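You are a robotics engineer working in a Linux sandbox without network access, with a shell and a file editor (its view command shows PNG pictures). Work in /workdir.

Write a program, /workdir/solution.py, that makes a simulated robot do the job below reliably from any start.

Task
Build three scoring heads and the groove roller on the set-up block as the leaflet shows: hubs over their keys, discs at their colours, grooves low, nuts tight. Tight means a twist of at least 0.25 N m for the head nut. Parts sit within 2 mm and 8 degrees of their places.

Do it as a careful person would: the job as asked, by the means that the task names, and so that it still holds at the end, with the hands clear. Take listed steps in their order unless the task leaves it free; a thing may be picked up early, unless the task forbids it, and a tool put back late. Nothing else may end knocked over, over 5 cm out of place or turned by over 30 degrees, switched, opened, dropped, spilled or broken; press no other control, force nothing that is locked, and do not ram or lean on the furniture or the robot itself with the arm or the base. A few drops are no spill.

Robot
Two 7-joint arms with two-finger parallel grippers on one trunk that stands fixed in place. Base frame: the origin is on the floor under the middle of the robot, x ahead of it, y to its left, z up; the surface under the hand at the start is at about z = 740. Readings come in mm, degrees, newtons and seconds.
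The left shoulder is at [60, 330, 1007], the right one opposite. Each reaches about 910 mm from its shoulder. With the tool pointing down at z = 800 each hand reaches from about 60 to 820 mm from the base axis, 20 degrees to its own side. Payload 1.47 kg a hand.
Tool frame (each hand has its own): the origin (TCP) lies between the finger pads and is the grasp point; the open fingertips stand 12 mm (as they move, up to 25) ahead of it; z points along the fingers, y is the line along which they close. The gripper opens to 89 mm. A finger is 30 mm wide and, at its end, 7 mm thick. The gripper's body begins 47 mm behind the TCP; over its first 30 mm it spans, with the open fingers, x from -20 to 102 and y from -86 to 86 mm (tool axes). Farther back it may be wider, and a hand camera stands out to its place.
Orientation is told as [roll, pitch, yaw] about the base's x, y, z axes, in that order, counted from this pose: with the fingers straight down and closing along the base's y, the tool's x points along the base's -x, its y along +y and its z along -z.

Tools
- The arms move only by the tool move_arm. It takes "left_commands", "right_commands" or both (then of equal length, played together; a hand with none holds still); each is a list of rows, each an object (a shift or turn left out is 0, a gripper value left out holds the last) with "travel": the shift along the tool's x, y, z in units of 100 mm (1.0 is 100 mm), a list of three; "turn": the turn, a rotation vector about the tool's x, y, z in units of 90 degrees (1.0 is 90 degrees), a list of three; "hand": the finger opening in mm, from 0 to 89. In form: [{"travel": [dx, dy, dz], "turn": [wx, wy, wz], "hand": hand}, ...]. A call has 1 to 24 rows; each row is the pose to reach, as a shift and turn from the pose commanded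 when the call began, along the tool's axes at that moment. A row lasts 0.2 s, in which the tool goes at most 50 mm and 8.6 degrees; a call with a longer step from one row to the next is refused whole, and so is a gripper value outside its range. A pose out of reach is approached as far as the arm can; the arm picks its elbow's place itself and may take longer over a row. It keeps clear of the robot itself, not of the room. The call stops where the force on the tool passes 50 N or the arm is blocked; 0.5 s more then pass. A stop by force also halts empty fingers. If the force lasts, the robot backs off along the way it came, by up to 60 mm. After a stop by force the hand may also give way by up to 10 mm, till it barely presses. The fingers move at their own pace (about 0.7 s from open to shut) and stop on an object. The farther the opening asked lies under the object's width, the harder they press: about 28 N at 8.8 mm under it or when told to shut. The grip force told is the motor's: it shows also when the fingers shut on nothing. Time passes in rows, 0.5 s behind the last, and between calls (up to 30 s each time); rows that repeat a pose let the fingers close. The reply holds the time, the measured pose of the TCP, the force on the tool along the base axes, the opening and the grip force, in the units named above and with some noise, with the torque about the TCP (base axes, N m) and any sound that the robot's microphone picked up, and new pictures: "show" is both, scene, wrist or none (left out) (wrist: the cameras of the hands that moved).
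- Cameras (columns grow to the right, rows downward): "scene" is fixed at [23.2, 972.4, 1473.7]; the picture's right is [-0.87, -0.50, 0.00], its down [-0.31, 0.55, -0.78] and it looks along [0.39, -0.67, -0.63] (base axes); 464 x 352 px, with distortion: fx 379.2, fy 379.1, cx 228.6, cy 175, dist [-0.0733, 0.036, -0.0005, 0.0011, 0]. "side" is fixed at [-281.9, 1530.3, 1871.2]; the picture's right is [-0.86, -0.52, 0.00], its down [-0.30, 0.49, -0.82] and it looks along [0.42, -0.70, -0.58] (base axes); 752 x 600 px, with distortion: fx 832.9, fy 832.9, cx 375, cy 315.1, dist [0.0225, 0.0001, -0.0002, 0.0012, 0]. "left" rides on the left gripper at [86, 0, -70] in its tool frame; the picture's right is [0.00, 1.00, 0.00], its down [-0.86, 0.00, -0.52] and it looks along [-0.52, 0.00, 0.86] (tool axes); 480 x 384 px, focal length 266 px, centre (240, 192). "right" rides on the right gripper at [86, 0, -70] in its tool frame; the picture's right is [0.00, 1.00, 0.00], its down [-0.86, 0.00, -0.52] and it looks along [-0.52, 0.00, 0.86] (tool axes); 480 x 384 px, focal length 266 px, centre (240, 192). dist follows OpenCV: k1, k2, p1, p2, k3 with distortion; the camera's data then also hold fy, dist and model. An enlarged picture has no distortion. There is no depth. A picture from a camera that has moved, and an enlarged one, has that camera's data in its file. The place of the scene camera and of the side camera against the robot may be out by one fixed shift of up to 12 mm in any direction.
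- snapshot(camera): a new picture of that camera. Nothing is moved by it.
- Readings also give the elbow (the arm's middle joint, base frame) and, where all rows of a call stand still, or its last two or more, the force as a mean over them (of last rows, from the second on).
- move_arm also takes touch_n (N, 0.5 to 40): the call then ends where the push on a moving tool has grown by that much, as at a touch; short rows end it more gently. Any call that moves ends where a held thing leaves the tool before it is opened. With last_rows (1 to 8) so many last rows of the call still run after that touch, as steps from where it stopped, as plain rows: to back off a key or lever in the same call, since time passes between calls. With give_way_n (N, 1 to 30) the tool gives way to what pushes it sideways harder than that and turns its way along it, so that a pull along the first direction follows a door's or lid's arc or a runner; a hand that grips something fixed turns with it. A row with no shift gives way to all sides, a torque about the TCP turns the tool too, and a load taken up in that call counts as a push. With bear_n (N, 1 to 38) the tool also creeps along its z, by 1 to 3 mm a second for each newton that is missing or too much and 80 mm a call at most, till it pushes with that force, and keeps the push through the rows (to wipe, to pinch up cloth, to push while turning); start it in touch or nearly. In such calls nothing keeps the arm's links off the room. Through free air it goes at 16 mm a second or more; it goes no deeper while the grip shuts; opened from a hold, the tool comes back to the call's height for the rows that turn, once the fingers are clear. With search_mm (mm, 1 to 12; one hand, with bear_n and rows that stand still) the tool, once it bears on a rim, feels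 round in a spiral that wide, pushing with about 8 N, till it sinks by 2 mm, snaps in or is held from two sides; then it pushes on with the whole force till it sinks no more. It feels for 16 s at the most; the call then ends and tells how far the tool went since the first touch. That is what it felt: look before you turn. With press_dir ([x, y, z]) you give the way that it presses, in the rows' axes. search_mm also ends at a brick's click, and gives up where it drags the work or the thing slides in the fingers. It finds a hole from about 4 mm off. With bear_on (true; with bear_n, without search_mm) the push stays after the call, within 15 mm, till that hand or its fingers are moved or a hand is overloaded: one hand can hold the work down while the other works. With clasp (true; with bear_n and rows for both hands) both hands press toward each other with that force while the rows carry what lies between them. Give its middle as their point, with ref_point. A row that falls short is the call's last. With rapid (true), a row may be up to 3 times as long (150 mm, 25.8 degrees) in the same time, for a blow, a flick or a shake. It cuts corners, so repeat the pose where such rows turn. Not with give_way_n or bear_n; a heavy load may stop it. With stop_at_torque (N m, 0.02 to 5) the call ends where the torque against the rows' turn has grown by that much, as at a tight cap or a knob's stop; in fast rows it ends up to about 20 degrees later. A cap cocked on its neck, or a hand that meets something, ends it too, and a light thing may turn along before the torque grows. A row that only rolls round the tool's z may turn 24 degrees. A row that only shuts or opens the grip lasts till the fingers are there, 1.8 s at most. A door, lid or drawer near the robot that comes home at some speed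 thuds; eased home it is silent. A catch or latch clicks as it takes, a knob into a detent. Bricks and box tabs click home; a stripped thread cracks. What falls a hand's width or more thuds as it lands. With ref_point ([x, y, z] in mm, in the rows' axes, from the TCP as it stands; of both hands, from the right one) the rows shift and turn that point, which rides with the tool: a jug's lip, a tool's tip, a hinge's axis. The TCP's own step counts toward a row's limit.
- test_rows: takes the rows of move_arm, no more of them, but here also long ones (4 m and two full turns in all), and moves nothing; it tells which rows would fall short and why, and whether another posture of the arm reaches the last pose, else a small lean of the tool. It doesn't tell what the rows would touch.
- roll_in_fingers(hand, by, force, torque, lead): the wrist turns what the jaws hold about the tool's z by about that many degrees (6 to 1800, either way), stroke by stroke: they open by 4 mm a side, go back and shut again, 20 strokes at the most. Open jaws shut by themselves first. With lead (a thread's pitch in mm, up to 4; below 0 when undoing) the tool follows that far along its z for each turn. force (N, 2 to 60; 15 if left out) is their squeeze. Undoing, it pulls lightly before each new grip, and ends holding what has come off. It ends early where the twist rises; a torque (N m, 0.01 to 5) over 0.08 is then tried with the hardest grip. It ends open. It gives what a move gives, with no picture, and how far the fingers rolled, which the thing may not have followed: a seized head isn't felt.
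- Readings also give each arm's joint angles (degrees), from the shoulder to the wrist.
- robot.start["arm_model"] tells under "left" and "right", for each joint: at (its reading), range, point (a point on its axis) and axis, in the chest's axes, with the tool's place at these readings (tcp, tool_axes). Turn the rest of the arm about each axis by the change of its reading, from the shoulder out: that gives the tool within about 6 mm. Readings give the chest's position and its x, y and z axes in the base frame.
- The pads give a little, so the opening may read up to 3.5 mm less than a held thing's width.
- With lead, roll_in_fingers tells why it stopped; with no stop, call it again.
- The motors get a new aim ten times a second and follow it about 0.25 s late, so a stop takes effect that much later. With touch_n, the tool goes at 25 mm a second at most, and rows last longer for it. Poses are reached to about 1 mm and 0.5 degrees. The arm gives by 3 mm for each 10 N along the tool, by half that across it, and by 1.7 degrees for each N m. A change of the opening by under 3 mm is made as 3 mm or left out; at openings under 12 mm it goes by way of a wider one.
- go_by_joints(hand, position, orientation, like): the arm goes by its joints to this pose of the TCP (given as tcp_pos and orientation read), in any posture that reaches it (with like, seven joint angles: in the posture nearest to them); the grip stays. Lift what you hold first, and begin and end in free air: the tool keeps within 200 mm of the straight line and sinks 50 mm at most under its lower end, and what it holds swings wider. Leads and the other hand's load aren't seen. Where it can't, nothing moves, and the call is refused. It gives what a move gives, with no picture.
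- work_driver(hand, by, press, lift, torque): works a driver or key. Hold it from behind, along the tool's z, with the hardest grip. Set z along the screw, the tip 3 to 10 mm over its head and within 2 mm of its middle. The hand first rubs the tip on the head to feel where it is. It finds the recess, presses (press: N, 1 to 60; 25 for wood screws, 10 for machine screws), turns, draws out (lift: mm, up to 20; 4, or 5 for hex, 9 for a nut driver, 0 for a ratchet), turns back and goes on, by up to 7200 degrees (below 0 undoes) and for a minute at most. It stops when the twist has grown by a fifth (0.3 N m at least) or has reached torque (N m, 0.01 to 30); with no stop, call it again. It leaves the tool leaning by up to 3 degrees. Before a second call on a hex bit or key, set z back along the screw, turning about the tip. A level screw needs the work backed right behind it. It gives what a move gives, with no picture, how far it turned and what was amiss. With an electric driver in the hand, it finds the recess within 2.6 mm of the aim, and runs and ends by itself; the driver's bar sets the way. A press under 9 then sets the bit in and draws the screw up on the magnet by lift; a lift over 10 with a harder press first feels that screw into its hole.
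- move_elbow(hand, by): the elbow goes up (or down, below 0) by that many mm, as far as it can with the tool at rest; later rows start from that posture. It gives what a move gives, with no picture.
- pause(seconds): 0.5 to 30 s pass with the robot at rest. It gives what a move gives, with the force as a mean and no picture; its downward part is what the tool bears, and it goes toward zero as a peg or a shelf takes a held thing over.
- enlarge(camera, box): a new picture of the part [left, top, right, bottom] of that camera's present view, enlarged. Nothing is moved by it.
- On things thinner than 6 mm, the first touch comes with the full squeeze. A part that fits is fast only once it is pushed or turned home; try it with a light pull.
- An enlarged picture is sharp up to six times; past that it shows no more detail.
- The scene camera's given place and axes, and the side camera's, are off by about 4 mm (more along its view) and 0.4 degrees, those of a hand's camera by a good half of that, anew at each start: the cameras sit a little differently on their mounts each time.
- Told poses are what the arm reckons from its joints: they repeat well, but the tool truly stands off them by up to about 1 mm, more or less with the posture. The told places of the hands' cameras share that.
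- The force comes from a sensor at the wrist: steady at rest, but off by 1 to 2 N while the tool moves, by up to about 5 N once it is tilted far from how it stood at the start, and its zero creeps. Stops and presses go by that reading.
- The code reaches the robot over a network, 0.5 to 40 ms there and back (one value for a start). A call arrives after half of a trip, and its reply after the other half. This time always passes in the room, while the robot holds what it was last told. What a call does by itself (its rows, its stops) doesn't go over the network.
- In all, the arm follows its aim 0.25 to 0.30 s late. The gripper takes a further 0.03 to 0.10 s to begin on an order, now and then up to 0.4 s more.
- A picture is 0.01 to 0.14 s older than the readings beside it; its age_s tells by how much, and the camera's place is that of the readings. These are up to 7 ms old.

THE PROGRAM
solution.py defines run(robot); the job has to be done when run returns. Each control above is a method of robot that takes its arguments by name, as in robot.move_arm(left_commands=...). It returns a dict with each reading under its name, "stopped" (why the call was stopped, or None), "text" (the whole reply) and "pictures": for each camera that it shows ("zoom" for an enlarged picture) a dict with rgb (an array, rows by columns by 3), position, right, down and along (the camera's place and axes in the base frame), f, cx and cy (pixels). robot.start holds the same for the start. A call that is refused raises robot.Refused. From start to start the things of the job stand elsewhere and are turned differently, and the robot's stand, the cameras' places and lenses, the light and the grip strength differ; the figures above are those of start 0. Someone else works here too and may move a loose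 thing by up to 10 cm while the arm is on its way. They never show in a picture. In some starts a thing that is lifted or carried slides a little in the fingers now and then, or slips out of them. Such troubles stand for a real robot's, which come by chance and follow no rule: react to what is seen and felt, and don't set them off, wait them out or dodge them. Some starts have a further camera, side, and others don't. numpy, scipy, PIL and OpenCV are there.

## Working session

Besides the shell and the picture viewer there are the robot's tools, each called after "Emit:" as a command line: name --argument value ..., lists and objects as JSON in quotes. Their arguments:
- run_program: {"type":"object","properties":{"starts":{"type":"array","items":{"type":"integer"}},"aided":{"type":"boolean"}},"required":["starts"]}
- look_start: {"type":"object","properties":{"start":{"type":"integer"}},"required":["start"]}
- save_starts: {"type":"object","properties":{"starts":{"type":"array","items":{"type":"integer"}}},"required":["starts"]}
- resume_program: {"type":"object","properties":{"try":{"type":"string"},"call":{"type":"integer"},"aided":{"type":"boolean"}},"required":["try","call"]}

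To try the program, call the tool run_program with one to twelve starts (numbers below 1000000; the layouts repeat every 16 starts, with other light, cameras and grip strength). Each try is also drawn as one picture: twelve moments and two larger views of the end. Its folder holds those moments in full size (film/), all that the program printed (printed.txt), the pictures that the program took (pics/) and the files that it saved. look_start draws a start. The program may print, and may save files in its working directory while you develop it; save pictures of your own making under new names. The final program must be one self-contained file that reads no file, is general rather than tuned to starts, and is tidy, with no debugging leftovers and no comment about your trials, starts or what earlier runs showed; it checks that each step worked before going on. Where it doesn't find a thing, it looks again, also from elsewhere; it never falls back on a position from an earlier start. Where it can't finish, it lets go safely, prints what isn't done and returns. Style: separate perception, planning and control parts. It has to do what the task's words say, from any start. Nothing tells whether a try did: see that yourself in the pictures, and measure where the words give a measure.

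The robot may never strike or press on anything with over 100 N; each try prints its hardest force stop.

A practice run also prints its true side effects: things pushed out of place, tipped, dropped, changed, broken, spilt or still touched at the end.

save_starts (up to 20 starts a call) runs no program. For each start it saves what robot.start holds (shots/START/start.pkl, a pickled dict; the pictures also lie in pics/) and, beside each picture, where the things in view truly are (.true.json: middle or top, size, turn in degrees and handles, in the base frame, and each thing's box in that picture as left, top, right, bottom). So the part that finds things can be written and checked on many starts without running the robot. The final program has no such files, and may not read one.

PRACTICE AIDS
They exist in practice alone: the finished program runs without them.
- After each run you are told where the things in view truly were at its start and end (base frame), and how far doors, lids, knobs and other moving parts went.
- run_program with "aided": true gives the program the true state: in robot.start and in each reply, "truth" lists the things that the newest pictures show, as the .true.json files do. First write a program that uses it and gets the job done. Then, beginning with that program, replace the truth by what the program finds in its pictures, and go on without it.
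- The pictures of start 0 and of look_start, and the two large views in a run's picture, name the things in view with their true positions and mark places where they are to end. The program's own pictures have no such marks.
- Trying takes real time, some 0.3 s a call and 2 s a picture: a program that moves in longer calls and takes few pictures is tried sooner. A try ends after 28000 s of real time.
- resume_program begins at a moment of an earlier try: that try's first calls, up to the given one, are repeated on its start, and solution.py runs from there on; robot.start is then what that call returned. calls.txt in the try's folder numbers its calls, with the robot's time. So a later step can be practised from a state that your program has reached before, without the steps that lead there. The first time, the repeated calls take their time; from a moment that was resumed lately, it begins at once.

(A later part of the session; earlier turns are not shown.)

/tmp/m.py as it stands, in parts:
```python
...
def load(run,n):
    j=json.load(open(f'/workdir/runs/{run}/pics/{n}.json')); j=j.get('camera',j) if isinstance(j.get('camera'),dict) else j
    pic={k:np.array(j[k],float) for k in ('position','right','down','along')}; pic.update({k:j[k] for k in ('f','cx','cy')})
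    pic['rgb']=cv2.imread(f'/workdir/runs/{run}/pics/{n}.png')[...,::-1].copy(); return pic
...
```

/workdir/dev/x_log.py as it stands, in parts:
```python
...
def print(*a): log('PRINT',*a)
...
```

```bash
cd /workdir && cat src/e_job.py
```

```text
# ======================================================================================
# The job
# ======================================================================================

class Explorer:
    """Moves the hands about to learn where the block and the parts are."""

    def __init__(self, robot):
        self.robot = robot
        self.left, self.right = Hand(robot, "left"), Hand(robot, "right")
        self.bench = Bench()

    def rise(self, hand):
        """Takes a hand straight up, out from among the parts."""
        if hand.pose[2] < self.bench.z + 115:
            hand.shift(np.r_[0, 0, self.bench.z + 120 - hand.pose[2], 0, 0, 0])

    def fly(self, hand, goal, opening=None):
        """Takes an empty hand to a pose, high over everything."""
        if opening and opening < hand.opening - 10:
            hand.set_opening(opening)
        points = gripper_points(max(hand.opening, opening or 0))
        route = plan_route(hand.arm, self.bench, hand.pose, goal, points, 15, self.bench.z + SLEEVE.height)
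        hand.move(route, opening=opening)

    def park(self, hand):
        """Takes a hand out to its own side, clear of the work."""
        outward = 40 * hand.arm.sign
        place = hand.arm.shoulder + 360 * heading(outward)
        pose = np.r_[place[:2], self.bench.z + 220, 0, 0, outward + 45 * hand.arm.sign]
        if apart(hand.pose, pose) > 20:
            hand.move(plan_route(hand.arm, self.bench, hand.pose, pose, gripper_points(FULL_OPENING), 30))

    def correct_posture(self, hand):
        """Raises the elbow. An upper arm that stays twisted is turned back where that hardly moves the hand."""
        hand.raise_elbow()
        if hand.twist > 70:
            place = hand.arm.shoulder + hand.arm.UPRIGHT_REACH * heading(hand.arm.bearing(hand.pose))
            middle = hand.arm.middle_yaw(place)
            yaw = np.clip(hand.pose[5], middle - 130, middle + 130)
            self.fly(hand, np.r_[place[:2], self.bench.z + 220, 0, 0, yaw])
            hand.raise_elbow()
            hand.untwist()

    def travel(self, hand, goal, opening=None):
        """Takes a hand to a pose, with the other out of its way; close over the ground if it holds a part."""
        other = self.right if hand is self.left else self.left
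        if hand.arm.sign * (goal[1] - other.pose[1]) < 420:
            self.park(other)
        try:
            if hand.hold:
                hand.move(plan_low_route(hand.arm, self.bench, hand.hold, hand.pose, goal), step=15)
            else:
                self.correct_posture(hand)
                self.fly(hand, goal, opening)
        except Unreachable:
            self.bench.shunned.append(goal)
            raise

    def stand_to_see(self, hand, place, distance, yaw=0, slant=28):
        """Takes a hand's camera to where it sees a place, if need be from another side; tells whether it got there."""
        for _ in range(2):
            try:
                self.travel(hand, plan_view(hand.arm, self.bench, place, distance, yaw, slant), FULL_OPENING)
                return True
            except Setback:
                self.rise(hand)
        return False

    def label_views(self):
        for hand in (self.left, self.right):
            yield hand.view(self.robot.start["pictures"][hand.side])
        for x, y in itertools.product((500, 620, 400), (200, 0, 400)):
            if self.stand_to_see(self.left, np.array([x, y, self.bench.z]), 380):
                yield self.left.look()

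    def find_block(self):
        """Finds the block by its labels, then measures its pegs."""
        for view in self.label_views():
            for score, labels in find_labels(view)[:1]:
                if score > 0.03:
                    try:
                        self.sketch_block(labels)
                        return self.measure_pegs()
                    except Setback:
                        self.bench = Bench()
        raise Setback("the set-up block was not found")

    def sketch_block(self, labels):
        bench = self.bench
        right_label, middle_label, left_label = sorted(labels.values(), key=lambda place: place[1])
        bench.front = direction_of(left_label - right_label) + 90
        bench.middle = np.mean([right_label, middle_label, left_label], 0) - LABEL_TO_PEG * heading(bench.front)[:2]
        places = {colour: (0, PEG_SPACING * np.round(bench.block_offsets(place)[1] / PEG_SPACING), SHORT_PEG)
                  for colour, place in labels.items()}
        for name, (behind, left, length) in {**places, "tall": (*TALL_PEG_PLACE, TALL_PEG)}.items():
            bench.pegs[name] = Peg(name, bench.beside_block(behind, left, BLOCK_HEIGHT + length), length)
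        if not self.stand_to_see(self.left, bench.beside_block(-40, 0), 330):
            raise Setback("the block cannot be seen from above")
        self.map_bench(self.left)

    def sight_from_all_sides(self, hand, things, stances):
        """Looks at things, {name: (shape, rough top)}, from stances, (name, distance, yaw), with the camera as told."""
        sightings = []
        for name, distance, yaw in stances:
            shape, top = things[name]
            if not self.stand_to_see(hand, top, distance, yaw, slant=33):
                continue
            view = hand.look_at(top, shape.radius + 16, calibrated=False)
            fit = fit_shape(shape, view, top, span=12)
            if fit.quality > 0.5 and np.linalg.norm(fit.top - top) < 18:
                sightings.append((name, view, fit.top))
        while len(sightings) >= 0.7 * len(stances) and {name for name, _, _ in sightings} == set(things):
            misses = solve_mount(sightings, {})[2]
            if misses.max() < 0.9:
                return sightings
            del sightings[misses.argmax()]
        raise Setback(f"the pictures of the {hand.side} hand do not agree")

    def feel_height(self, hand, place):
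        """The height of a flat spot, by a light touch with the fingertips."""
        opening = 14
        self.travel(hand, np.r_[place + (tip_reach(opening) + 14) * UP, 0, 0, hand.pose[5]], opening)
        if hand.lower(28, 1.5, 3) < 2:
            raise Setback("the peg is not where it was seen")
        height = hand.pose[2] - tip_reach(opening)
        hand.move(raised(hand.pose, 15))
        return height

    def measure_pegs(self):
        """Measures the pegs, and with them how the left camera sits on its hand."""
        bench, hand = self.bench, self.left
        left, middle, right = sorted(COLOURS, key=lambda colour: -bench.pegs[colour].top[1])
        stances = [(middle, 280, 20), (middle, 280, 200), (middle, 170, 280), (middle, 170, 190), (middle, 170, 100),
                   (left, 170, 105), (right, 170, 95), ("tall", 180, 60), ("tall", 150, 10),
                   (right, 170, 20), (left, 170, 20), (middle, 170, 20)]
        sightings = self.sight_from_all_sides(hand, {name: (PEG, peg.top) for name, peg in bench.pegs.items()}, stances)
        tops = solve_mount(sightings, {})[1]
        if max(abs(apart(tops[end], tops[middle]) - PEG_SPACING) for end in (left, right)) > 6:
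            raise Setback("these are not the block's pegs")
        hand.mount, tops, _ = solve_mount(sightings, {middle: self.feel_height(hand, tops[middle])})
        hand.calibrated = True
        for name, peg in bench.pegs.items():
            peg.top = tops[name]
        bench.middle, bench.front = tops[middle], direction_of(tops[left] - tops[right]) + 90
        bench.z = np.mean([peg.top[2] - peg.length for peg in bench.pegs.values()]) - BLOCK_HEIGHT

    def calibrate_right(self):
        """Learns how the right camera sits on its hand, from a part that stands near."""
        hand = self.right
        targets = [part for part in self.bench.parts if part.kind.shape in (NUT, HUB, COLLAR)]
        targets.sort(key=lambda part: apart(part.top, hand.arm.shoulder) + 150 * (part.kind.shape is not NUT))
        for part in targets[:4]:
            stances = [("part", distance, hand.arm.middle_yaw(part.top) + turn)
                       for distance, turn in ((190, 150), (190, 60), (190, -30), (190, -120), (280, 0), (280, 150))]
            try:
                sightings = self.sight_from_all_sides(hand, {"part": (part.kind.shape, part.top)}, stances)
            except Setback:
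                continue
            hand.mount, tops, _ = solve_mount(sightings, {"part": part.kind.laid_out_top(self.bench.z)})
            hand.calibrated, part.top = True, tops["part"]
            return

    def map_bench(self, hand):
        """Takes a wide picture and notes where it shows bare bench."""
        bench, view = self.bench, hand.look()
        if hand.side not in bench.colours:
            behind, left = bench.block_offsets(bench.grid.xy)
            strip = bench.grid.at_height(bench.z)[(np.abs(behind + 125) < 60) & (np.abs(left + 135) < 265)]
            bench.colours[hand.side] = np.median(view.colours(strip[view.sees(strip)]), axis=0)
        bench.bare |= bare_bench(view, bench.grid.at_height(bench.z), bench.colours[hand.side])
        return view

    def missing(self):
        """The kinds of which not all parts are accounted for."""
        known = self.bench.parts + [part for peg in self.bench.pegs.values() for part in peg.fitted]
        return [kind for kind in KINDS.values() if sum(part.kind is kind for part in known) < kind.count]

    def look_for_parts(self, hand):
        """Notes the parts, not known yet, that a hand sees from where it is."""
        bench, view = self.bench, self.map_bench(hand)
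        grid = Grid(view.origin[:2] - 420, view.origin[:2] + 480, 1.5)
        leaflets, tried = bench.leaflets(), []
        for place in likely_places(view, grid, bench.z, self.missing()):
            behind, left = bench.block_offsets(place)
            taken = [top for top, _ in bench.standing()] + tried
            if len(tried) > 8 or not self.missing():
                break
            if (behind < -215 or abs(left) > 620 or bench.grid.read(leaflets, place)
                    or any(apart(view.along_sight(place, top[2]), top) < 28 for top in taken)):
                continue
            close = hand.look_at(place - 8 * UP, 52)
            kind, fit = identify(close, place, bench.z + np.array([0, BOSS_HEIGHT])) or (None, None)
            if kind in self.missing() and all(apart(fit.top, top) > 30 for top, _ in bench.standing()):
                bench.parts.append(Part(kind, fit.top))
                self.note(bench.parts[-1], close, fit)
            else:
                tried.append(place)

    def look_for_fallen(self, hand, kind, place):
        """Notes a part of this kind if one lies, in whatever way, around a place, and a closer look bears that out."""
        bench, shape = self.bench, kind.shape
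        floors = bench.z + np.array([0, 12, 24, 36])
        known = [top for top, _ in bench.standing([peg for peg in bench.pegs.values() if peg.takes_next(kind)])]
        view, tried = hand.look_at(place, 120), []
        for guess in likely_poses(shape, view, place, 80, floors):
            if len(tried) > 3 or guess.quality < 0.25:
                break
            if any(apart(view.along_sight(guess.top, top[2]), top) < 18 for top in known + tried):
                continue
            tried.append(guess.top)
            close = hand.look_at(guess.top - guess.axis * shape.height / 3, shape.extent + 18)
            fits = [fit_shape(shape, close, start.top, start.axis, span=2, freedom=5)
                    for start in [guess, *likely_poses(shape, close, guess.top, 10, floors)[:10]]]
            fit = max(fits, key=lambda fit: fit.quality)
            rests_at = Part(kind, fit.top, fit.axis).lowest_z() - bench.z
            clear = shows(kind, close, fit, 0.5 if shape.thin else 0.6)
            if clear and -5 < rests_at < 85 and all(apart(fit.top, top) > 12 for top in known):
                part = Part(kind, fit.top)
                self.note(part, close, fit)
                if self.stand_to_see(hand, part.top, 170, hand.pose[5], slant=33) and self.sight(hand, part, 6):
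                    bench.parts.append(part)
                return

    def note(self, part, view, fit):
        """Takes over what an enlarged picture shows of a part. One that stands flat is set on its support."""
        bench, shape = self.bench, part.kind.shape
        support = min(bench.supports(fit.top), key=lambda z: abs(z + shape.height - fit.top[2]))
        depth_doubt = 0.022 * np.linalg.norm(fit.top - view.origin)
        stands = lean_of(fit.axis) < 2 and abs(support + shape.height - fit.top[2]) < depth_doubt
        part.top, part.axis = (view.along_sight(fit.top, support + shape.height), UP) if stands else (fit.top, fit.axis)
        part.on_boss = stands and support > bench.z + BLOCK_HEIGHT + 1
        if stands and support == bench.z:
            bench.bare |= apart(bench.grid.xy, part.top) < shape.radius + 2
        if shape is HUB:
            keyway, clearness = keyway_direction(view, fit)
            if clearness > 0.4 or part.keyway is None:
                part.keyway = direction_of(keyway @ frame_about(fit.axis))

    def sight(self, hand, part, span):
        """Fits a part near where it should be, in an enlarged picture: (view, fit), or None if it is not there."""
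        shape = part.kind.shape
        view = hand.look_at(part.top - part.axis * shape.height / 3, shape.extent + span + 4)
        fit = fit_leaning(shape, view, part.top, part.axis, span)
        return (view, fit) if shows(part.kind, view, fit, 0.42) and abs(fit.top[2] - part.top[2]) < 8 else None

    def check_place(self, hand, part, span):
        """Makes sure that a part is where it should be, and measures it anew."""
        sighting = self.sight(hand, part, span)
        if sighting is None:
            self.bench.parts.remove(part)
            self.bench.lost.append(part)
            raise Setback(f"the {part.kind.name} is not where it should be")
        self.note(part, *sighting)

    def survey(self):
        """Looks for all parts; if they do not add up, afresh and from other sides."""
        bench = self.bench
        for yaw in (0, 40, -20):
            bench.parts = []
            for hand, behind, left in ((self.left, -40, 0), (self.left, -40, 310), (self.left, 70, 310),
                                       (self.right, -40, -260), (self.right, -40, -430), (self.right, 170, -370)):
                if self.stand_to_see(hand, bench.beside_block(behind, left), 330, yaw * hand.arm.sign):
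                    self.look_for_parts(hand)
            if not self.missing():
                break
        bench.bosses = [np.r_[part.top[:2], bench.z + BOSS_HEIGHT] for part in bench.parts if part.on_boss]

    def search(self, kind, near):
        """Looks for one more part of a kind, first around a place and then all over the bench."""
        bench, count = self.bench, self.bench.count(kind)
        for spot, turn, slant in plan_search(bench, near):
            suits_left = apart(spot, self.left.arm.shoulder) < apart(spot, self.right.arm.shoulder) + 120
            hand = self.left if suits_left else self.right
            if not self.stand_to_see(hand, spot, 230, hand.arm.middle_yaw(spot) + hand.arm.sign * turn, slant):
                continue
            self.look_for_fallen(hand, kind, spot)
            if bench.count(kind) == count:
                self.look_for_parts(hand)
            if bench.count(kind) > count:
                return
        raise Impasse(f"no {kind.name} was found")


class Fitter(Explorer):
    """Carries the parts to their pegs and fits them."""

    ATTEMPTS = 10

    def check_others(self, hand, parts):
        """Makes sure that those of the parts that a hand can see still stand in their places; returns the others."""
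        view, unseen = self.map_bench(hand), []
        for part in parts:
            vacant = looks_vacant(view, part.kind.shape, part.top, part.axis, self.bench.colours[hand.side])
            if vacant is None:
                unseen.append(part)
            elif vacant:
                self.check_place(hand, part, 12)
        return unseen

    def check_way(self, hand, carry):
        """Looks from above whether the parts beside a carry's way are where they were."""
        unseen = [part for part in self.bench.near_way(carry.hold.part.top, carry.goal) if part is not carry.hold.part]
        while unseen:
            middle = np.mean([part.top for part in unseen], axis=0)
            aim = min(unseen, key=lambda part: apart(part.top, middle))
            if self.stand_to_see(hand, aim.top, 280, carry.pick_yaw):
                unseen = self.check_others(hand, unseen)
            unseen = [part for part in unseen if part is not aim]

    def reach_for(self, hand, hold, yaw):
        """Brings the open fingers around a part, looking at it on the way."""
        part = hold.part
        shape = part.kind.shape
        hover = shape.grip_depth + 22 + shape.radius * np.hypot(*part.axis[:2])
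        self.travel(hand, raised(hold.grasps(yaw), hover), shape.approach_opening)
        self.check_place(hand, part, 12)
        self.check_others(hand, self.bench.near_way(part.top, part.top))
        hand.settle(raised(hold.grasps(yaw), hover - 12), within=0.7)
        if hand.lower(hand.pose[2] - hold.grasps(yaw)[2], 3, 4) > 2.5:
            self.bench.shunned += list(hold.grasps(yaw + np.array([0, 180])))
            raise Setback(f"the fingers met something beside the {part.kind.name}")
        self.check_place(hand, part, 4)
        if np.linalg.norm(hold.grasps(yaw)[:3] - hand.pose[:3]) > 4:
            raise Setback(f"the {part.kind.name} is not between the fingers")

    def pick(self, hand, carry):
        part = carry.hold.part
        self.check_way(hand, carry)
        self.reach_for(hand, carry.hold, carry.pick_yaw)
        axes = tool_axes(hand.pose)
        keyway = None if part.keyway is None else frame_about(part.axis) @ heading(part.keyway) @ axes
        centred = np.array([1, 0, 1])   # the closing pads bring the part midway between them
        hand.hold = Hold(part, (part.top - hand.pose[:3]) @ axes * centred, unit(part.axis @ axes * centred), keyway)
        self.bench.parts.remove(part)
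        hand.set_opening(part.kind.shape.grip_width - 10)
        way_out = self.bench.way_out(part)
        if way_out.any():
            hand.shift(np.r_[way_out + UP, 0, 0, 0], 3, touch_n=10)
        hand.lower(-8, 4, 20)
        hand.check_grip()

    def measure_hold(self, hand):
        """Looks how the part really lies between the fingers; tells whether it could be made out."""
        hand.check_grip()
        hold, pose = hand.hold, hand.pose
        shape, axes = hold.part.kind.shape, tool_axes(pose)
        view = hand.look_at(hold.part.top - hold.part.axis * shape.height / 3, shape.extent + 12)
        fit = fit_held(shape, view, hold.part.top, hold.part.axis, hinge=axes[:, 1])
        if fit.quality < (0.42 if shape.matt else 0.5):
            return False
        hold.top, hold.axis = (fit.top - pose[:3]) @ axes, fit.axis @ axes
        if shape is HUB:
            keyway, clearness = keyway_direction(view, fit)
            if clearness > 0.4 and keyway @ axes @ hold.keyway > np.cos(np.radians(25)):
                hold.keyway = keyway @ axes
        return True

    def let_go(self, hand, resting_top):
        """Opens the fingers, lifts them clear and looks whether the part has come to rest as meant."""
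        hold, part = hand.hold, hand.hold.part
        if hold.keyway is not None:
            part.keyway = direction_of(tool_axes(hand.pose) @ hold.keyway)
        part.top, part.axis, hand.hold = resting_top, UP, None
        self.bench.parts.append(part)
        hand.set_opening(part.kind.shape.approach_opening)
        hand.move(raised(hand.pose, part.kind.shape.grip_depth + 22), step=15)
        self.check_place(hand, part, 4)

    def set_down(self, hand, top, yaw):
        """Stands the held part on the bench."""
        hold = hand.hold
        hover = hold.part.kind.shape.clearance + 4
        self.travel(hand, raised(hold.poses(top, yaw), hover))
        if self.measure_hold(hand):
            hand.settle(raised(hold.poses(top, yaw), 7), within=1)
            hand.lower(16, 1.5, 3)
        else:
            hand.lower(hover + 10, 1.5, 15)     # firmly, which rights a part that has swung between the pads
        hand.check_grip()
        self.let_go(hand, np.r_[hold.part.top[:2], top[2]])

    def bring_nearer(self, part, peg):
        """Stands a part upright where the left hand can take it well, with either hand."""
        spots = plan_set_down_spots(self.bench, part, peg.top, self.left.arm)
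        pitches = (0, -8, -15, 8, 20, 30, 38, 45) if lean_of(part.axis) < 45 else (-30, -22, 45, 52, 60, 68, 75)
        carries = {hand: plan_carry(hand.arm, self.bench, part, spots, pitches) for hand in (self.right, self.left)}
        hand = min(carries, key=lambda hand: carries[hand].cost if carries[hand] else np.inf)
        if carries[hand] is None:
            raise Setback(f"the {part.kind.name} cannot be gripped where it is")
        if not hand.calibrated:
            self.calibrate_right()
        self.pick(hand, carries[hand])
        self.set_down(hand, carries[hand].goal, carries[hand].goal_yaw)

    def pose_over_peg(self, hold, peg, yaw, gap, offset=(0, 0, 0)):
        if hold.keyway is not None:
            yaw += wrap(self.bench.front - hold.keyway_at_yaw_zero() - yaw) + offset[2]
        return hold.poses(np.r_[peg.top[:2] + offset[:2], peg.entry_z() + hold.part.kind.shape.height + gap], yaw)

    def slide_on(self, hand, peg, yaw):
        """Lowers the held part over the peg: a thin ring or a nut onto the neck's cone, anything else all the way."""
        hold = hand.hold
        shape = hold.part.kind.shape
        self.travel(hand, self.pose_over_peg(hold, peg, yaw, shape.clearance + 3))
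        end_z = peg.entry_z() + shape.height - 3 if shape is NUT else peg.seat(shape)[2]
        slack = 1.5 if shape in (HUB, NUT) else 5
        for offset in ((0, 0, 0), (0, 0, 0), (1, 0, 3), (-1, 0, -3), (0, 1, 6), (0, -1, -6)):
            if not self.measure_hold(hand) or lean_of(hold.part.axis) > 20:
                break
            hand.settle(self.pose_over_peg(hold, peg, yaw, 2, offset))
            if shape.thin:
                hand.lower(3.8, 1, 2.5)
                return hand.check_grip()
            for force in (5, 10):
                hand.lower(placed(hand.pose, hold.top[None])[0, 2] - end_z + 2, 1.5, force)
                hand.check_grip()
                if hold.part.top[2] < end_z + slack:
                    return
            hand.move(raised(hand.pose, peg.entry_z() + shape.height + 6 - hold.part.top[2]), step=4)
        raise Setback(f"the {hold.part.kind.name} does not go on the {peg.name} peg")

    def tighten(self, hand, peg):
        """Runs down the nut that the fingers are around until the twist has risen, keeping them level with it."""
        nut, seat, bout = hand.hold.part, peg.seat(NUT), 440
        for _ in range(7):
            hand.reply = self.robot.roll_in_fingers(hand=hand.side, by=bout, force=15, torque=NUT_TORQUE,
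                                                    lead=THREAD_LEAD)
            if hand.reply["stopped"]:
                break
            nut.top = np.r_[seat[:2], max(nut.top[2] - THREAD_LEAD * bout / 360, seat[2] + 0.7)]
            hand.settle(intended_hold(nut, 0).poses(nut.top, hand.pose[5]), within=0.6)
        peg.tight = "torque asked for" in (hand.reply["stopped"] or "")

    def press_home(self, hand, part, peg):
        """Pushes a ring that hangs on the hub's neck down, with a fingertip on either side of the neck."""
        opening = HUB.grip_width + 5
        angles = angle_choices(hand.arm, peg.top, [0])[0]
        poses = pose_with([0, 0, tip_reach(opening)], np.r_[peg.top[:2], part.bulk()[0][2] + 6], angles)
        across_slope = np.abs(np.cos(np.radians(angles[:, 2] - direction_of(part.axis))))
        wrist_turn = np.abs(angles[:, 2] - hand.arm.bearing(peg.top) - 25)
        pose = poses[np.argmin(hand.arm.strain(poses) + 2 * across_slope + wrist_turn / 120)]
        self.travel(hand, pose, opening)
        hand.settle(pose)
        hand.lower(part.bulk()[0][2] + 8 - peg.seat(part.kind.shape)[2], 1.5, 8)
        hand.move(raised(pose, 10), step=15)
        hand.set_opening(FULL_OPENING)
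        part.top, part.axis = peg.seat(part.kind.shape), UP
        self.check_place(hand, part, 3)

    def advance(self, part, peg):
        """Takes a part one step further: nearer to its peg, onto it, or home on it."""
        hand, shape = self.left, part.kind.shape
        if shape.thin and peg.has_caught(part):
            return self.press_home(hand, part, peg)
        pitches = (0,) if shape is NUT else (0, -8, -15, 8)
        carry = plan_carry(hand.arm, self.bench, part, [peg.seat(shape)], pitches, peg)
        if carry is None:
            return self.bring_nearer(part, peg)
        if shape is NUT and peg.has_caught(part) and lean_of(part.axis) < 3:
            self.reach_for(hand, carry.hold, carry.goal_yaw)
            hand.hold = carry.hold
            self.bench.parts.remove(part)
        else:
            self.pick(hand, carry)
            self.slide_on(hand, peg, carry.goal_yaw)
        if shape is NUT:
            self.tighten(hand, peg)
        self.let_go(hand, peg.seat(shape))

    def put_aside(self, hand):
        """Stands the held part on the nearest free spot."""
        part = hand.hold.part
        yaws = hand.pose[5] + np.array([0, -20, 20, -45, 45, -90, 90])
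        for spot in plan_set_down_spots(self.bench, part, part.top, self.left.arm):
            poses = raised(hand.hold.poses(spot, yaws), 4)
            costs = stance_costs(hand.arm, self.bench, self.bench.grip_heights(), part.kind.shape, poses, 30)
            if np.isfinite(costs.min()):
                return self.set_down(hand, spot, yaws[(costs + np.abs(yaws - yaws[0]) / 90).argmin()])

    def recover(self, hand):
        """After a setback, leaves a hand empty and clear of everything."""
        if hand.hold and hand.is_holding():
            try:
                self.put_aside(hand)
            except Setback as setback:
                print(f"While putting a part aside: {setback}")
        if hand.hold:
            if hand.is_holding():
                hand.lower(100, 3, 3)
                hand.set_opening(hand.hold.part.kind.shape.approach_opening)
            hand.hold.part.top = placed(hand.pose, hand.hold.top[None])[0]
            self.bench.lost.append(hand.hold.part)
            hand.hold = None
        self.rise(hand)

    def fit(self, kind, peg):
        """Gets a part of this kind home on the peg."""
        bench = self.bench
        for _ in range(self.ATTEMPTS):
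            try:
                while bench.lost:
                    part = bench.lost.pop()
                    self.search(part.kind, part.top)
                if not bench.count(kind):
                    self.search(kind, bench.beside_block(270, -350))
                choices = [part for part in bench.parts if part.kind is kind]
                part = min(choices, key=lambda part: apart(part.top, peg.top))
                if peg.is_home(part) and (peg.tight or kind.shape is not NUT):
                    bench.parts.remove(part)
                    peg.fitted.append(Part(kind, peg.seat(kind.shape)))
                    return
                self.advance(part, peg)
            except (Setback, self.robot.Refused) as setback:
                print(f"{kind.name.capitalize()} for the {peg.name} peg: {setback}")
                for hand in (self.left, self.right):
                    self.recover(hand)
        raise Impasse(f"the {kind.name} could not be fitted")

    def inspect(self):
        """Looks at the block from above; returns the pegs whose topmost part is not seen at home."""
        in_view = self.stand_to_see(self.left, self.bench.beside_block(30, 0, 50), 260, yaw=20)
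        return [peg for peg in self.bench.pegs.values() if not (in_view and self.sight(self.left, peg.fitted[-1], 2))]

    def withdraw(self):
        """Leaves both hands empty and well above the bench."""
        for hand in (self.right, self.left):
            try:
                self.recover(hand)
                if hand.pose[2] < self.bench.z + 220:
                    self.park(hand)
            except (Setback, self.robot.Refused) as problem:
                print(f"The {hand.side} hand could not be drawn back: {problem}")


def leaflet_steps():
    """(kind, peg) in the leaflet's order."""
    layers = ("hub", "washer", "{} disc", "washer", "nut")
    heads = [(layer.format(colour), colour) for layer in layers for colour in COLOURS]
    return heads + [(name, "tall") for name in ("sleeve", "roller", "collar")]


def run(robot):
    fitter, steps = Fitter(robot), leaflet_steps()
    try:
        fitter.find_block()
        fitter.survey()
        while steps:
            name, peg = steps[0]
            fitter.fit(KINDS[name], fitter.bench.pegs[peg])
            steps.pop(0)
        doubtful = fitter.inspect()
    except Exception as problem:    # whatever it is, the hands have to let go and draw back
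        undone = ", ".join(f"{name} on the {peg} peg" for name, peg in steps) or "the last look"
        print(f"Stopped: {problem!r}. Not done: {undone}")
    else:
        unconfirmed = ", ".join(f"{peg.fitted[-1].kind.name} on the {peg.name} peg" for peg in doubtful)
        print(f"Fitted, but not confirmed by the last look: {unconfirmed}" if doubtful else "All parts are fitted.")
    fitter.withdraw()
```

```bash
cd /workdir && sed -n 172,228p src/c_planning.py; cat dev/x_log.py dev/x_reach.py dev/x_route.py; python3 - <<'E'
import pickle,glob,numpy as np
for n in range(400,440):
    try: s=pickle.load(open(f'shots/{n}/start.pkl','rb'))
    except Exception as e: print(n,e); continue
    print(n,np.round(s['left_joint angles']).astype(int).tolist(),np.round(s['left_tcp_pos']).astype(int).tolist(),'|',np.round(s['right_joint angles']).astype(int).tolist(),np.round(s['right_tcp_pos']).astype(int).tolist())
E
```

```text
class ArmModel:
    """The kinematics of one arm, with its elbow straight up."""

    WRIST_TO_TCP = 247
    UPRIGHT_REACH = 465     # how far out the hand is, at the shoulder's height, when the upper arm stands upright

    def __init__(self, start, side):
        model = start["arm_model"][side]
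        chest, axes = np.array(start["chest position"]), np.array(start["chest axes"])
        self.sign = 1 if side == "left" else -1
        self.known_joints = np.array(model["at"])
        self.points = chest + np.array(model["point"]) @ axes
        self.axes = unit(np.array(model["axis"]) @ axes)
        self.tcp = chest + np.array(model["tcp"]) @ axes
        self.tool = (np.array(model["tool_axes"]) @ axes).T
        self.shoulder = self.points[0]

    def bearing(self, place):
        return direction_of(np.asarray(place)[..., :2] - self.shoulder[:2])

    def middle_yaw(self, place):
        """The yaw at which the wrist joint stands in the middle of its range."""
        return self.bearing(place) + 180 * self.sign

    def forward(self, joints):
        """For rows of joint angles: the TCP, the tool's axes, and each joint's point and axis."""
        turn, shift = np.tile(np.eye(3), (len(joints), 1, 1)), np.zeros((len(joints), 3))
        points, axes = [], []
        for point, axis, angle in zip(self.points, self.axes, np.radians(joints - self.known_joints).T):
            points.append(turn @ point + shift)
            axes.append(turn @ axis)
            turn = turn @ Rotation.from_rotvec(angle[:, None] * axis).as_matrix()
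            shift = points[-1] - turn @ point
        return turn @ self.tcp + shift, turn @ self.tool, np.stack(points, 1), np.stack(axes, 1)

    def solve(self, poses):
        """The joint angles for rows of poses, and by how much each pose is missed."""
        goal = tool_axes(poses)
        wrist = poses[:, :3] - self.WRIST_TO_TCP * goal[:, :, 2]
        joints = np.tile([0, 30, 0, 100, 0, 50, 0.0], (len(poses), 1))
        joints[:, 0] = -self.sign * self.bearing(wrist)
        joints[:, 6] = self.sign * (poses[:, 5] - self.middle_yaw(wrist))
        for _ in range(18):
            tcp, tool, points, axes = self.forward(joints)
            twist = Rotation.from_matrix(goal @ tool.transpose(0, 2, 1)).as_rotvec()
            miss = np.hstack([poses[:, :3] - tcp, 300 * twist])
            jacobian = np.concatenate([np.cross(axes, tcp[:, None] - points), 300 * axes], 2)
            jacobian[:, 2] = 0
            normal = jacobian @ jacobian.transpose(0, 2, 1) + 30 * np.eye(7)
            step = np.linalg.solve(normal, jacobian @ miss[..., None])[..., 0]
            joints += np.degrees(step * np.minimum(1, 0.3 / (np.abs(step).max(1, keepdims=True) + 1e-9)))
            joints[:, 3] = np.clip(joints[:, 3], 30, 178)
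        return joints, np.linalg.norm(miss, axis=1)

    def strain(self, poses, limit=1.0):
        """How near each pose takes the arm to its limits: 0 at ease, infinite past them."""


# ---- development logging (not part of the final program) ----
import re, functools, pickle, traceback
_LOG=open('log.txt','w',buffering=1); _S=dict(n=0,pic=0,truth={},clock=0,depth=0,views=[])
_NAMES={'head hub':'hub','head washer':'washer','yellow head disc':'yellow disc','red head disc':'red disc','blue head disc':'blue disc','head nut':'nut','bearing sleeve':'sleeve','groove roller':'roller','end collar':'collar'}
def _f(x):
    if isinstance(x,np.ndarray): return '['+' '.join('%.1f'%v for v in x.ravel()[:9])+']' if np.abs(x).max()>1.01 else '['+' '.join('%.3f'%v for v in x.ravel()[:9])+']'
    if isinstance(x,(float,np.floating)): return '%.2f'%x
    if isinstance(x,Hand): return x.side
    if isinstance(x,Kind): return x.name
    if isinstance(x,Shape): return next((k.name.split()[-1] for k in KINDS.values() if k.shape is x),'peg')
    if isinstance(x,Peg): return x.name+'-peg'
    if isinstance(x,Part): return x.kind.name+_f(x.top)+('ax'+_f(x.axis) if lean_of(x.axis)>2 else '')+(' key%.0f'%x.keyway if x.keyway is not None else '')
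    if isinstance(x,Fit): return 'fit%s %slean%.1f q%.2f'%(_f(x.top),'ax'+_f(x.axis)+' ' if lean_of(x.axis)>.01 else '',lean_of(x.axis),x.quality)
    if isinstance(x,View): return 'V%s'%getattr(x,'no','')
    if isinstance(x,Hold): return 'hold%s ax%s'%(_f(x.top),_f(x.axis))
    if isinstance(x,Carry): return 'carry c%.1f %s %s yaw%.0f -> %s yaw%.0f'%(x.cost,_f(x.hold.part),_f(x.hold),x.pick_yaw,_f(x.goal),x.goal_yaw)
    if isinstance(x,(tuple,list)): return '('+', '.join(_f(v) for v in x[:4])+')'
    if isinstance(x,dict): return '{'+', '.join('%s:%s'%(k,_f(v)) for k,v in x.items())+'}'
    if isinstance(x,(Bench,ArmModel,Explorer)): return ''
    return str(x)
def log(*a): _LOG.write('%4d %6.1f %s%s\n'%(_S['n'],_S['clock'],' '*_S['depth'],' '.join(v if isinstance(v,str) else _f(v) for v in a)))
def _trace(owner,name,enter=False,after=None):
    fn=owner[name] if isinstance(owner,dict) else getattr(owner,name,None)
    if fn is None: return
    @functools.wraps(fn)
    def w(*a,**k):
        args=re.sub(' +',' ',' '.join(_f(v) for v in a))
        if enter: log('>'+name,args); _S['depth']+=1
        try: r=fn(*a,**k)
        except Exception as e:
            log('!'+name,'' if enter else args,repr(e)); raise
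        finally: _S['depth']-=enter
        if not enter or after: log(name,'' if enter else args,'=',r,after(*a) if after else '')
        return r
    if isinstance(owner,dict): owner[name]=w
    else: setattr(owner,name,w)
_st=lambda h,*a:'pose%s F%s M%.2f open%.1f'%(_f(h.pose),_f(h.reading('ft_force')),h.reading('moment')[2],h.opening)
for _n in ('fit','pick','slide_on','set_down','bring_nearer','look_for_fallen','put_aside','search','tighten','measure_pegs','calibrate_right','look_for_parts','recover','stand_up','let_go','take_off','press_home','work_in'): _trace(Fitter,_n,True)
for _n in ('inspect','check_others','is_seated','feel_height','note','measure_twist'): _trace(Fitter,_n)
_trace(Fitter,'measure_hold',after=lambda s,h,*a:_f(h.hold))
for _n in ('lower','set_opening','wiggle'): _trace(Hand,_n,after=_st)
_trace(Hand,'settle',after=lambda h,p,*a:'miss'+_f(h.pose-p))
for _n in ('fit_leaning','fit_held','identify','keyway_direction','plan_carry','solve_mount'): _trace(globals(),_n)
_view=Hand.view
def _v(self,picture,calibrated=True):
    v=_view(self,picture,calibrated); v.no=len(_S['views']); _S['views'].append(dict(pic={k:(cv2.imencode('.png',x)[1] if k=='rgb' else x) for k,x in picture.items()},pose=self.pose,opening=self.opening,mount=self.mount*calibrated,truth=_S.get('last_truth'),call=_S['n'])); return v
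Hand.view=_v
class _Robot:
    def __init__(s,r): s._r=r; s.start=r.start; s.Refused=r.Refused
    def __getattr__(s,name):
        def call(**k):
            r=getattr(s._r,name)(**k); _S['n']+=1; _S['clock']=r.get('clock',_S['clock'])
            if r.get('truth'): _S['last_truth']=[(_NAMES[t['name']],t['centre'],t['yaw'],t['tilt']) for t in r['truth'] if t['name'] in _NAMES]
            extra=[l for l in r['text'].split('\n') if l and 'joints allow' not in l and not l.startswith(('left_','right_','chest','clock','pictures','picture'))] if name not in('enlarge','snapshot') else []
            if r.get('stopped') and 'left the tool' in r['stopped']: log('SLIP',_f(np.array(r['left_tcp_pos'])),_f(np.array(r['right_tcp_pos'])))
            if extra or r.get('stopped'): log('  ~'+name,_f(np.array(r['left_tcp_pos'])) if name=='roll_in_fingers' else '',' | '.join(extra)[:330].replace('the force on the tool changed by as much as was asked; the commanded pose now lies on the row\'s line','TOUCH'))
            return r
        return call
def print(*a): log('PRINT',*a)
_run=run
def run(robot):
    try: _run(_Robot(robot))
    except Exception: log(traceback.format_exc()); raise
    finally: log('end'); pickle.dump(_S['views'],open('views.pkl','wb'))

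# ---- development: record moves and failed routes ----
_MOVES=[]
def _dump(bench):
    return dict(z=bench.z,middle=bench.middle,front=bench.front,bare=bench.bare.copy(),bosses=bench.bosses,
        pegs={n:(p.top,p.length,[(q.kind.name,q.top) for q in p.fitted]) for n,p in bench.pegs.items()},
        parts=[(q.kind.name,q.top,q.axis,q.keyway,q.on_boss) for q in bench.parts])
_mv=Hand.move
def _move(self,corners,*a,**k):
    p0,j0=self.pose,self.reading('joint angles')
    try: return _mv(self,corners,*a,**k)
    except Setback as e:
        log('MOVEFAIL',self.side,'from',p0,'j',j0,'to',np.atleast_2d(corners)[-1],'got',self.pose,'j',self.reading('joint angles'),'model',self.arm.solve(np.atleast_2d(corners)[-1:])[0][0]); raise
    finally:
        _MOVES.append(dict(call=_S['n'],side=self.side,p0=p0,j0=j0,corners=np.atleast_2d(corners),p1=self.pose,j1=self.reading('joint angles'),text=self.reply['text'],held=bool(self.hold)))
Hand.move=_move
_pr=plan_route; _FAILS=[]
def plan_route(arm,bench,start,goal,*a):
    try: return _pr(arm,bench,start,goal,*a)
    except Setback:
        log('ROUTEFAIL',str(arm.sign),start,goal); _FAILS.append(dict(sign=arm.sign,bench=_dump(bench),start=start,goal=goal,args=a)); raise
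_ut=Hand.untwist
def _untwist(self):
    log('UNTWIST',self.side,self.pose,self.reading('joint angles')); _ut(self); log('  after',self.pose,self.reading('joint angles'))
Hand.untwist=_untwist
_run2=run
def run(robot):
    try: _run2(robot)
    finally: pickle.dump(dict(moves=_MOVES,fails=_FAILS,start={k:v for k,v in robot.start.items() if k in('arm_model','chest position','chest axes')}),open('moves.pkl','wb'))

# ---- development: record low routes, stop after the hubs ----
_ROUTES=[]
_plr=plan_low_route
def plan_low_route(arm,bench,hold,start,goal,clearance=6):
    r=_plr(arm,bench,hold,start,goal,clearance)
    _ROUTES.append(dict(call=_S['n'],kind=hold.part.kind.name,top=hold.top.copy(),axis=hold.axis.copy(),start=start,goal=goal,poses=r,standing=bench.standing(),bosses=bench.bosses,z=bench.z,heights=bench.heights()))
    pickle.dump(_ROUTES,open('routes.pkl','wb'))
    return r
_steps=leaflet_steps
def leaflet_steps(): return _steps()[:3]
Fitter.inspect=lambda self: []
400 [71, -19, -41, 122, -13, 73, -145] [432, 166, 1024] | [46, -9, -17, 116, -3, 73, -150] [445, -127, 1031]
401 [74, -16, -44, 120, -11, 72, -145] [439, 146, 1018] | [80, -32, -44, 116, -22, 88, -140] [412, -209, 1091]
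402 [26, 5, 11, 89, -1, 86, -143] [462, 34, 1105] | [74, -50, -38, 121, -29, 100, -138] [362, -289, 1108]
403 [61, -25, -23, 121, -10, 83, -138] [366, 139, 1078] | [83, -28, -48, 117, -20, 82, -139] [426, -182, 1064]
404 [40, -10, -13, 119, -2, 71, -151] [442, 137, 1021] | [77, -39, -42, 118, -25, 92, -139] [395, -240, 1096]
405 [38, -18, -14, 115, -4, 83, -155] [421, 192, 1087] | [79, -33, -48, 126, -25, 78, -138] [414, -208, 1024]
406 [34, -12, 5, 107, 1, 84, -142] [385, 70, 1102] | [75, -42, -42, 123, -26, 91, -139] [388, -252, 1079]
407 [28, -2, 4, 111, 0, 72, -148] [455, 84, 1020] | [-60, -37, 37, 120, 21, 91, 152] [396, -366, 1100]
408 [60, -20, -21, 112, -7, 87, -139] [375, 114, 1110] | [75, -42, -41, 122, -26, 92, -139] [388, -252, 1087]
409 [39, -18, -15, 125, -5, 72, -154] [424, 185, 1023] | [65, -29, -25, 119, -12, 88, -137] [359, -156, 1102]
410 [21, 16, 20, 86, -6, 78, -138] [500, -11, 1035] | [-71, -18, 43, 121, 13, 73, 146] [439, -487, 1022]
411 [-88, -18, 34, 123, 11, 73, 121] [319, 635, 1026] | [57, -10, -27, 112, -5, 78, -149] [444, -130, 1059]
412 [44, 2, 4, 94, 0, 84, -132] [390, -32, 1092] | [-66, -19, 43, 111, 13, 83, 154] [458, -432, 1084]
413 [67, -20, -42, 115, -14, 80, -151] [448, 213, 1065] | [62, -23, -23, 120, -9, 81, -138] [371, -125, 1072]
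414 [40, -14, -2, 111, 0, 82, -142] [383, 80, 1090] | [71, -46, -40, 127, -28, 92, -140] [374, -273, 1072]
415 [40, -14, -14, 116, -3, 77, -153] [433, 162, 1056] | [77, -38, -43, 121, -25, 88, -139] [400, -231, 1075]
416 [78, -23, -60, 121, -20, 72, -153] [476, 255, 1004] | [59, -22, -21, 116, -8, 85, -139] [370, -128, 1097]
417 [40, -13, -14, 122, -3, 71, -153] [435, 159, 1019] | [58, -25, -20, 116, -8, 88, -140] [363, -147, 1111]
418 [14, 4, 17, 100, -1, 76, -149] [494, 80, 1039] | [60, -36, -44, 122, -24, 85, -156] [422, -324, 1062]
419 [61, -23, -22, 119, -9, 82, -138] [371, 127, 1078] | [81, -28, -50, 124, -22, 76, -139] [423, -186, 1022]
420 [42, -13, -4, 108, -1, 85, -142] [383, 81, 1106] | [78, -36, -43, 116, -24, 91, -140] [403, -227, 1100]
421 [39, -16, -15, 123, -4, 73, -154] [428, 177, 1029] | [95, -43, -58, 120, -36, 87, -133] [438, -228, 1040]
422 [38, -16, -2, 117, 0, 78, -143] [381, 94, 1065] | [110, -39, -86, 99, -39, 85, -151] [564, -317, 1023]
423 [38, -16, -2, 117, 0, 79, -143] [380, 92, 1066] | [65, -34, -48, 127, -25, 79, -152] [429, -298, 1026]
424 [39, -16, -2, 115, -1, 82, -143] [379, 98, 1082] | [99, -40, -70, 114, -37, 84, -140] [491, -260, 1020]
425 [39, -17, -4, 112, -1, 85, -144] [376, 108, 1105] | [81, -30, -46, 116, -21, 87, -140] [418, -199, 1084]
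426 [19, 12, 20, 88, -4, 81, -141] [491, 16, 1061] | [73, -48, -39, 123, -28, 97, -139] [368, -281, 1098]
427 [82, -46, -45, 122, -31, 93, -134] [390, 248, 1076] | [30, -5, 0, 115, 0, 70, -150] [451, -106, 1014]
428 [37, 14, 6, 98, -2, 69, -137] [462, -35, 983] | [-67, -23, 35, 120, 13, 79, 144] [413, -490, 1057]
429 [38, -20, -16, 125, -6, 74, -155] [418, 199, 1034] | [79, -33, -48, 126, -24, 79, -138] [414, -207, 1030]
430 [29, -3, 3, 112, 0, 71, -149] [454, 88, 1016] | [61, -32, -44, 121, -22, 83, -155] [431, -305, 1060]
431 [38, -15, -2, 112, 0, 83, -143] [380, 93, 1093] | [90, -46, -57, 123, -38, 87, -136] [436, -260, 1026]
432 [62, -30, -24, 121, -12, 88, -138] [354, 165, 1098] | [47, -18, -10, 114, -3, 84, -142] [377, -106, 1094]
433 [60, -25, -22, 115, -9, 88, -139] [365, 143, 1111] | [83, -23, -51, 123, -18, 73, -140] [432, -166, 1012]
434 [33, -7, -4, 114, 0, 72, -151] [449, 115, 1026] | [90, -50, -58, 125, -41, 88, -134] [432, -272, 1018]
435 [39, -19, -16, 123, -5, 75, -155] [419, 196, 1042] | [76, -38, -44, 125, -26, 85, -139] [400, -233, 1054]
436 [27, 2, 8, 108, 0, 70, -145] [460, 53, 1006] | [-57, -28, 44, 124, 20, 78, 159] [440, -348, 1038]
437 [53, -21, -16, 116, -6, 84, -141] [372, 124, 1096] | [80, -32, -49, 126, -24, 77, -138] [416, -204, 1020]
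438 [28, -4, 3, 108, 0, 75, -149] [454, 91, 1043] | [87, -46, -49, 112, -33, 100, -138] [419, -281, 1114]
439 [50, -15, -11, 109, -3, 86, -141] [380, 93, 1109] | [64, -32, -47, 125, -23, 80, -153] [434, -296, 1036]
```

```bash
cd /workdir && ls runs | tail -12; for r in runs/*034*; do echo == $r; grep -n -A1 -E "UNTWIST|MOVEFAIL|ROUTEFAIL|PRINT" $r/log.txt | cut -c1-220 | head -60; done
```

```text
031_start307
031_start308
031_start309
031_start310
031_start311
032_start301
032_start311
033_start301
033_start310
033_start311
034_start301
034_start311
== runs/034_start301
3:   4    8.2 UNTWIST left [524.1 301.6 959.3 0.2 0.1 46.2] [93.3 -7.0 -87.3 118.3 -7.9 62.5 -124.2]
4-   5   10.7   after [524.2 301.3 959.3 0.1 0.1 46.3] [43.2 -0.4 -39.6 118.5 -0.3 61.8 -130.0]
--
504: 476  950.6  PRINT Nut for the blue peg: the nut is not where it should be
505- 476  950.6  >recover  left
--
671: 625 1317.4 PRINT All parts are fitted.
672- 625 1317.4 >recover  right
== runs/034_start311
101: 107  142.3  PRINT Hub for the red peg: the hub is not where it should be
102- 107  142.3  >recover  left
--
423: 393  614.8    UNTWIST right [434.0 -52.9 959.6 -0.2 -0.3 -273.5] [-77.8 1.2 114.6 118.9 -1.2 61.3 130.9]
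424- 394  617.9      after [434.1 -53.4 959.3 -0.2 -0.3 -273.5] [-119.2 0.6 155.7 119.0 -0.1 61.2 130.0]
--
428: 399  625.0    UNTWIST right [519.2 -255.6 960.1 0.0 0.1 -300.8] [-129.9 0.4 139.2 118.4 -0.3 62.0 130.2]
429- 400  628.5      after [519.0 -255.6 959.8 0.0 0.1 -300.8] [-129.6 0.4 138.9 118.5 -0.4 61.9 130.3]
--
494: 458  838.1    UNTWIST right [416.9 -628.1 960.5 0.0 0.1 -89.9] [-130.1 9.7 93.6 118.3 -10.8 62.8 -121.6]
495- 459  840.7      after [417.2 -627.7 960.7 -0.2 0.1 -89.8] [-60.6 -0.3 20.7 118.3 0.1 62.2 -130.1]
--
499: 465  853.3    UNTWIST right [433.0 -52.0 959.8 -0.2 0.2 -273.3] [-81.7 0.7 118.7 118.6 -1.0 61.7 130.8]
500- 466  856.4      after [432.9 -52.0 959.9 -0.2 0.1 -273.3] [-81.5 0.8 118.5 118.6 -1.0 61.7 130.8]
--
504: 471  863.8    UNTWIST right [519.3 -256.2 960.2 0.3 -0.1 -300.9] [-128.1 0.4 137.2 118.4 0.0 62.0 130.0]
505- 472  867.2      after [519.2 -256.2 960.2 0.3 -0.1 -300.9] [-127.9 0.4 137.0 118.4 0.0 62.0 130.0]
--
569: 526 1072.8    UNTWIST right [416.6 -628.5 960.5 0.0 -0.1 -89.8] [-131.6 8.1 94.5 118.5 -9.2 62.4 -123.0]
570- 527 1075.4      after [416.5 -628.5 960.3 -0.2 -0.1 -89.7] [-61.7 -0.4 21.8 118.5 -0.1 61.9 -130.1]
--
574: 533 1088.2    UNTWIST right [433.0 -51.4 960.0 -0.1 -0.1 -273.4] [-72.0 1.2 109.2 118.7 -1.3 61.5 131.1]
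575- 534 1091.1      after [432.8 -51.5 960.4 0.0 0.0 -273.5] [-90.9 0.5 127.8 118.4 -0.4 61.9 130.6]
--
579: 539 1098.3    UNTWIST right [519.3 -257.9 958.7 0.0 0.1 -301.3] [-126.2 0.4 135.3 118.7 -0.3 61.7 130.5]
580- 540 1101.8      after [519.2 -257.9 958.6 0.0 0.0 -301.3] [-126.0 0.4 135.1 118.7 -0.3 61.7 130.5]
--
669: 611 1338.7    UNTWIST right [416.4 -628.8 959.1 0.0 -0.1 -90.0] [-137.3 2.8 98.3 118.7 -3.2 61.6 -127.5]
670- 612 1341.4      after [416.0 -629.2 959.2 0.2 -0.1 -90.0] [-101.0 -1.0 60.7 118.9 1.0 61.4 -130.8]
--
767: 698 1493.7 PRINT All parts are fitted.
768- 698 1493.7 >recover  right
```

```bash
cd /workdir && python3 - <<'E'
import pickle,glob,numpy as np
for r in sorted(glob.glob('runs/*03[2-4]*')):
    try: d=pickle.load(open(r+'/moves.pkl','rb'))
    except Exception as e: print(r,e); continue
    for side in ('left','right'):
        J=np.array([m['j1'] for m in d['moves'] if m['side']==side])
        print(r,side,len(J),'j1',np.round([J[:,0].min(),J[:,0].max()]),'j2',np.round([J[:,1].min(),J[:,1].max()]),'j3',np.round([J[:,2].min(),J[:,2].max()]),(np.abs(J[:,2])>70).sum())
print(d['start']['arm_model']['right']['range'])
d=pickle.load(open(glob.glob('runs/*034*311')[0]+'/moves.pkl','rb'))
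for m in d['moves']:
    if m['side']=='right': print(m['call'],np.round(m['j0']).astype(int).tolist(),'->',np.round(m['j1']).astype(int).tolist(),np.round(m['p1']).astype(int).tolist())
E
```

```text
runs/032_start301 left 31 j1 [ 62. 176.] j2 [-92.  -6.] j3 [-150.  -56.] 30
runs/032_start301 right 5 j1 [-18.  31.] j2 [-46.  35.] j3 [-58.  13.] 0
runs/032_start311 left 161 j1 [-52.  56.] j2 [-28.  62.] j3 [-42.  53.] 0
runs/032_start311 right 49 j1 [-19.  37.] j2 [-50.  46.] j3 [-60.  24.] 0Traceback (most recent call last):
  File "<stdin>", line 7, in <module>
IndexError: too many indices for array: array is 1-dimensional, but 2 were indexed
```

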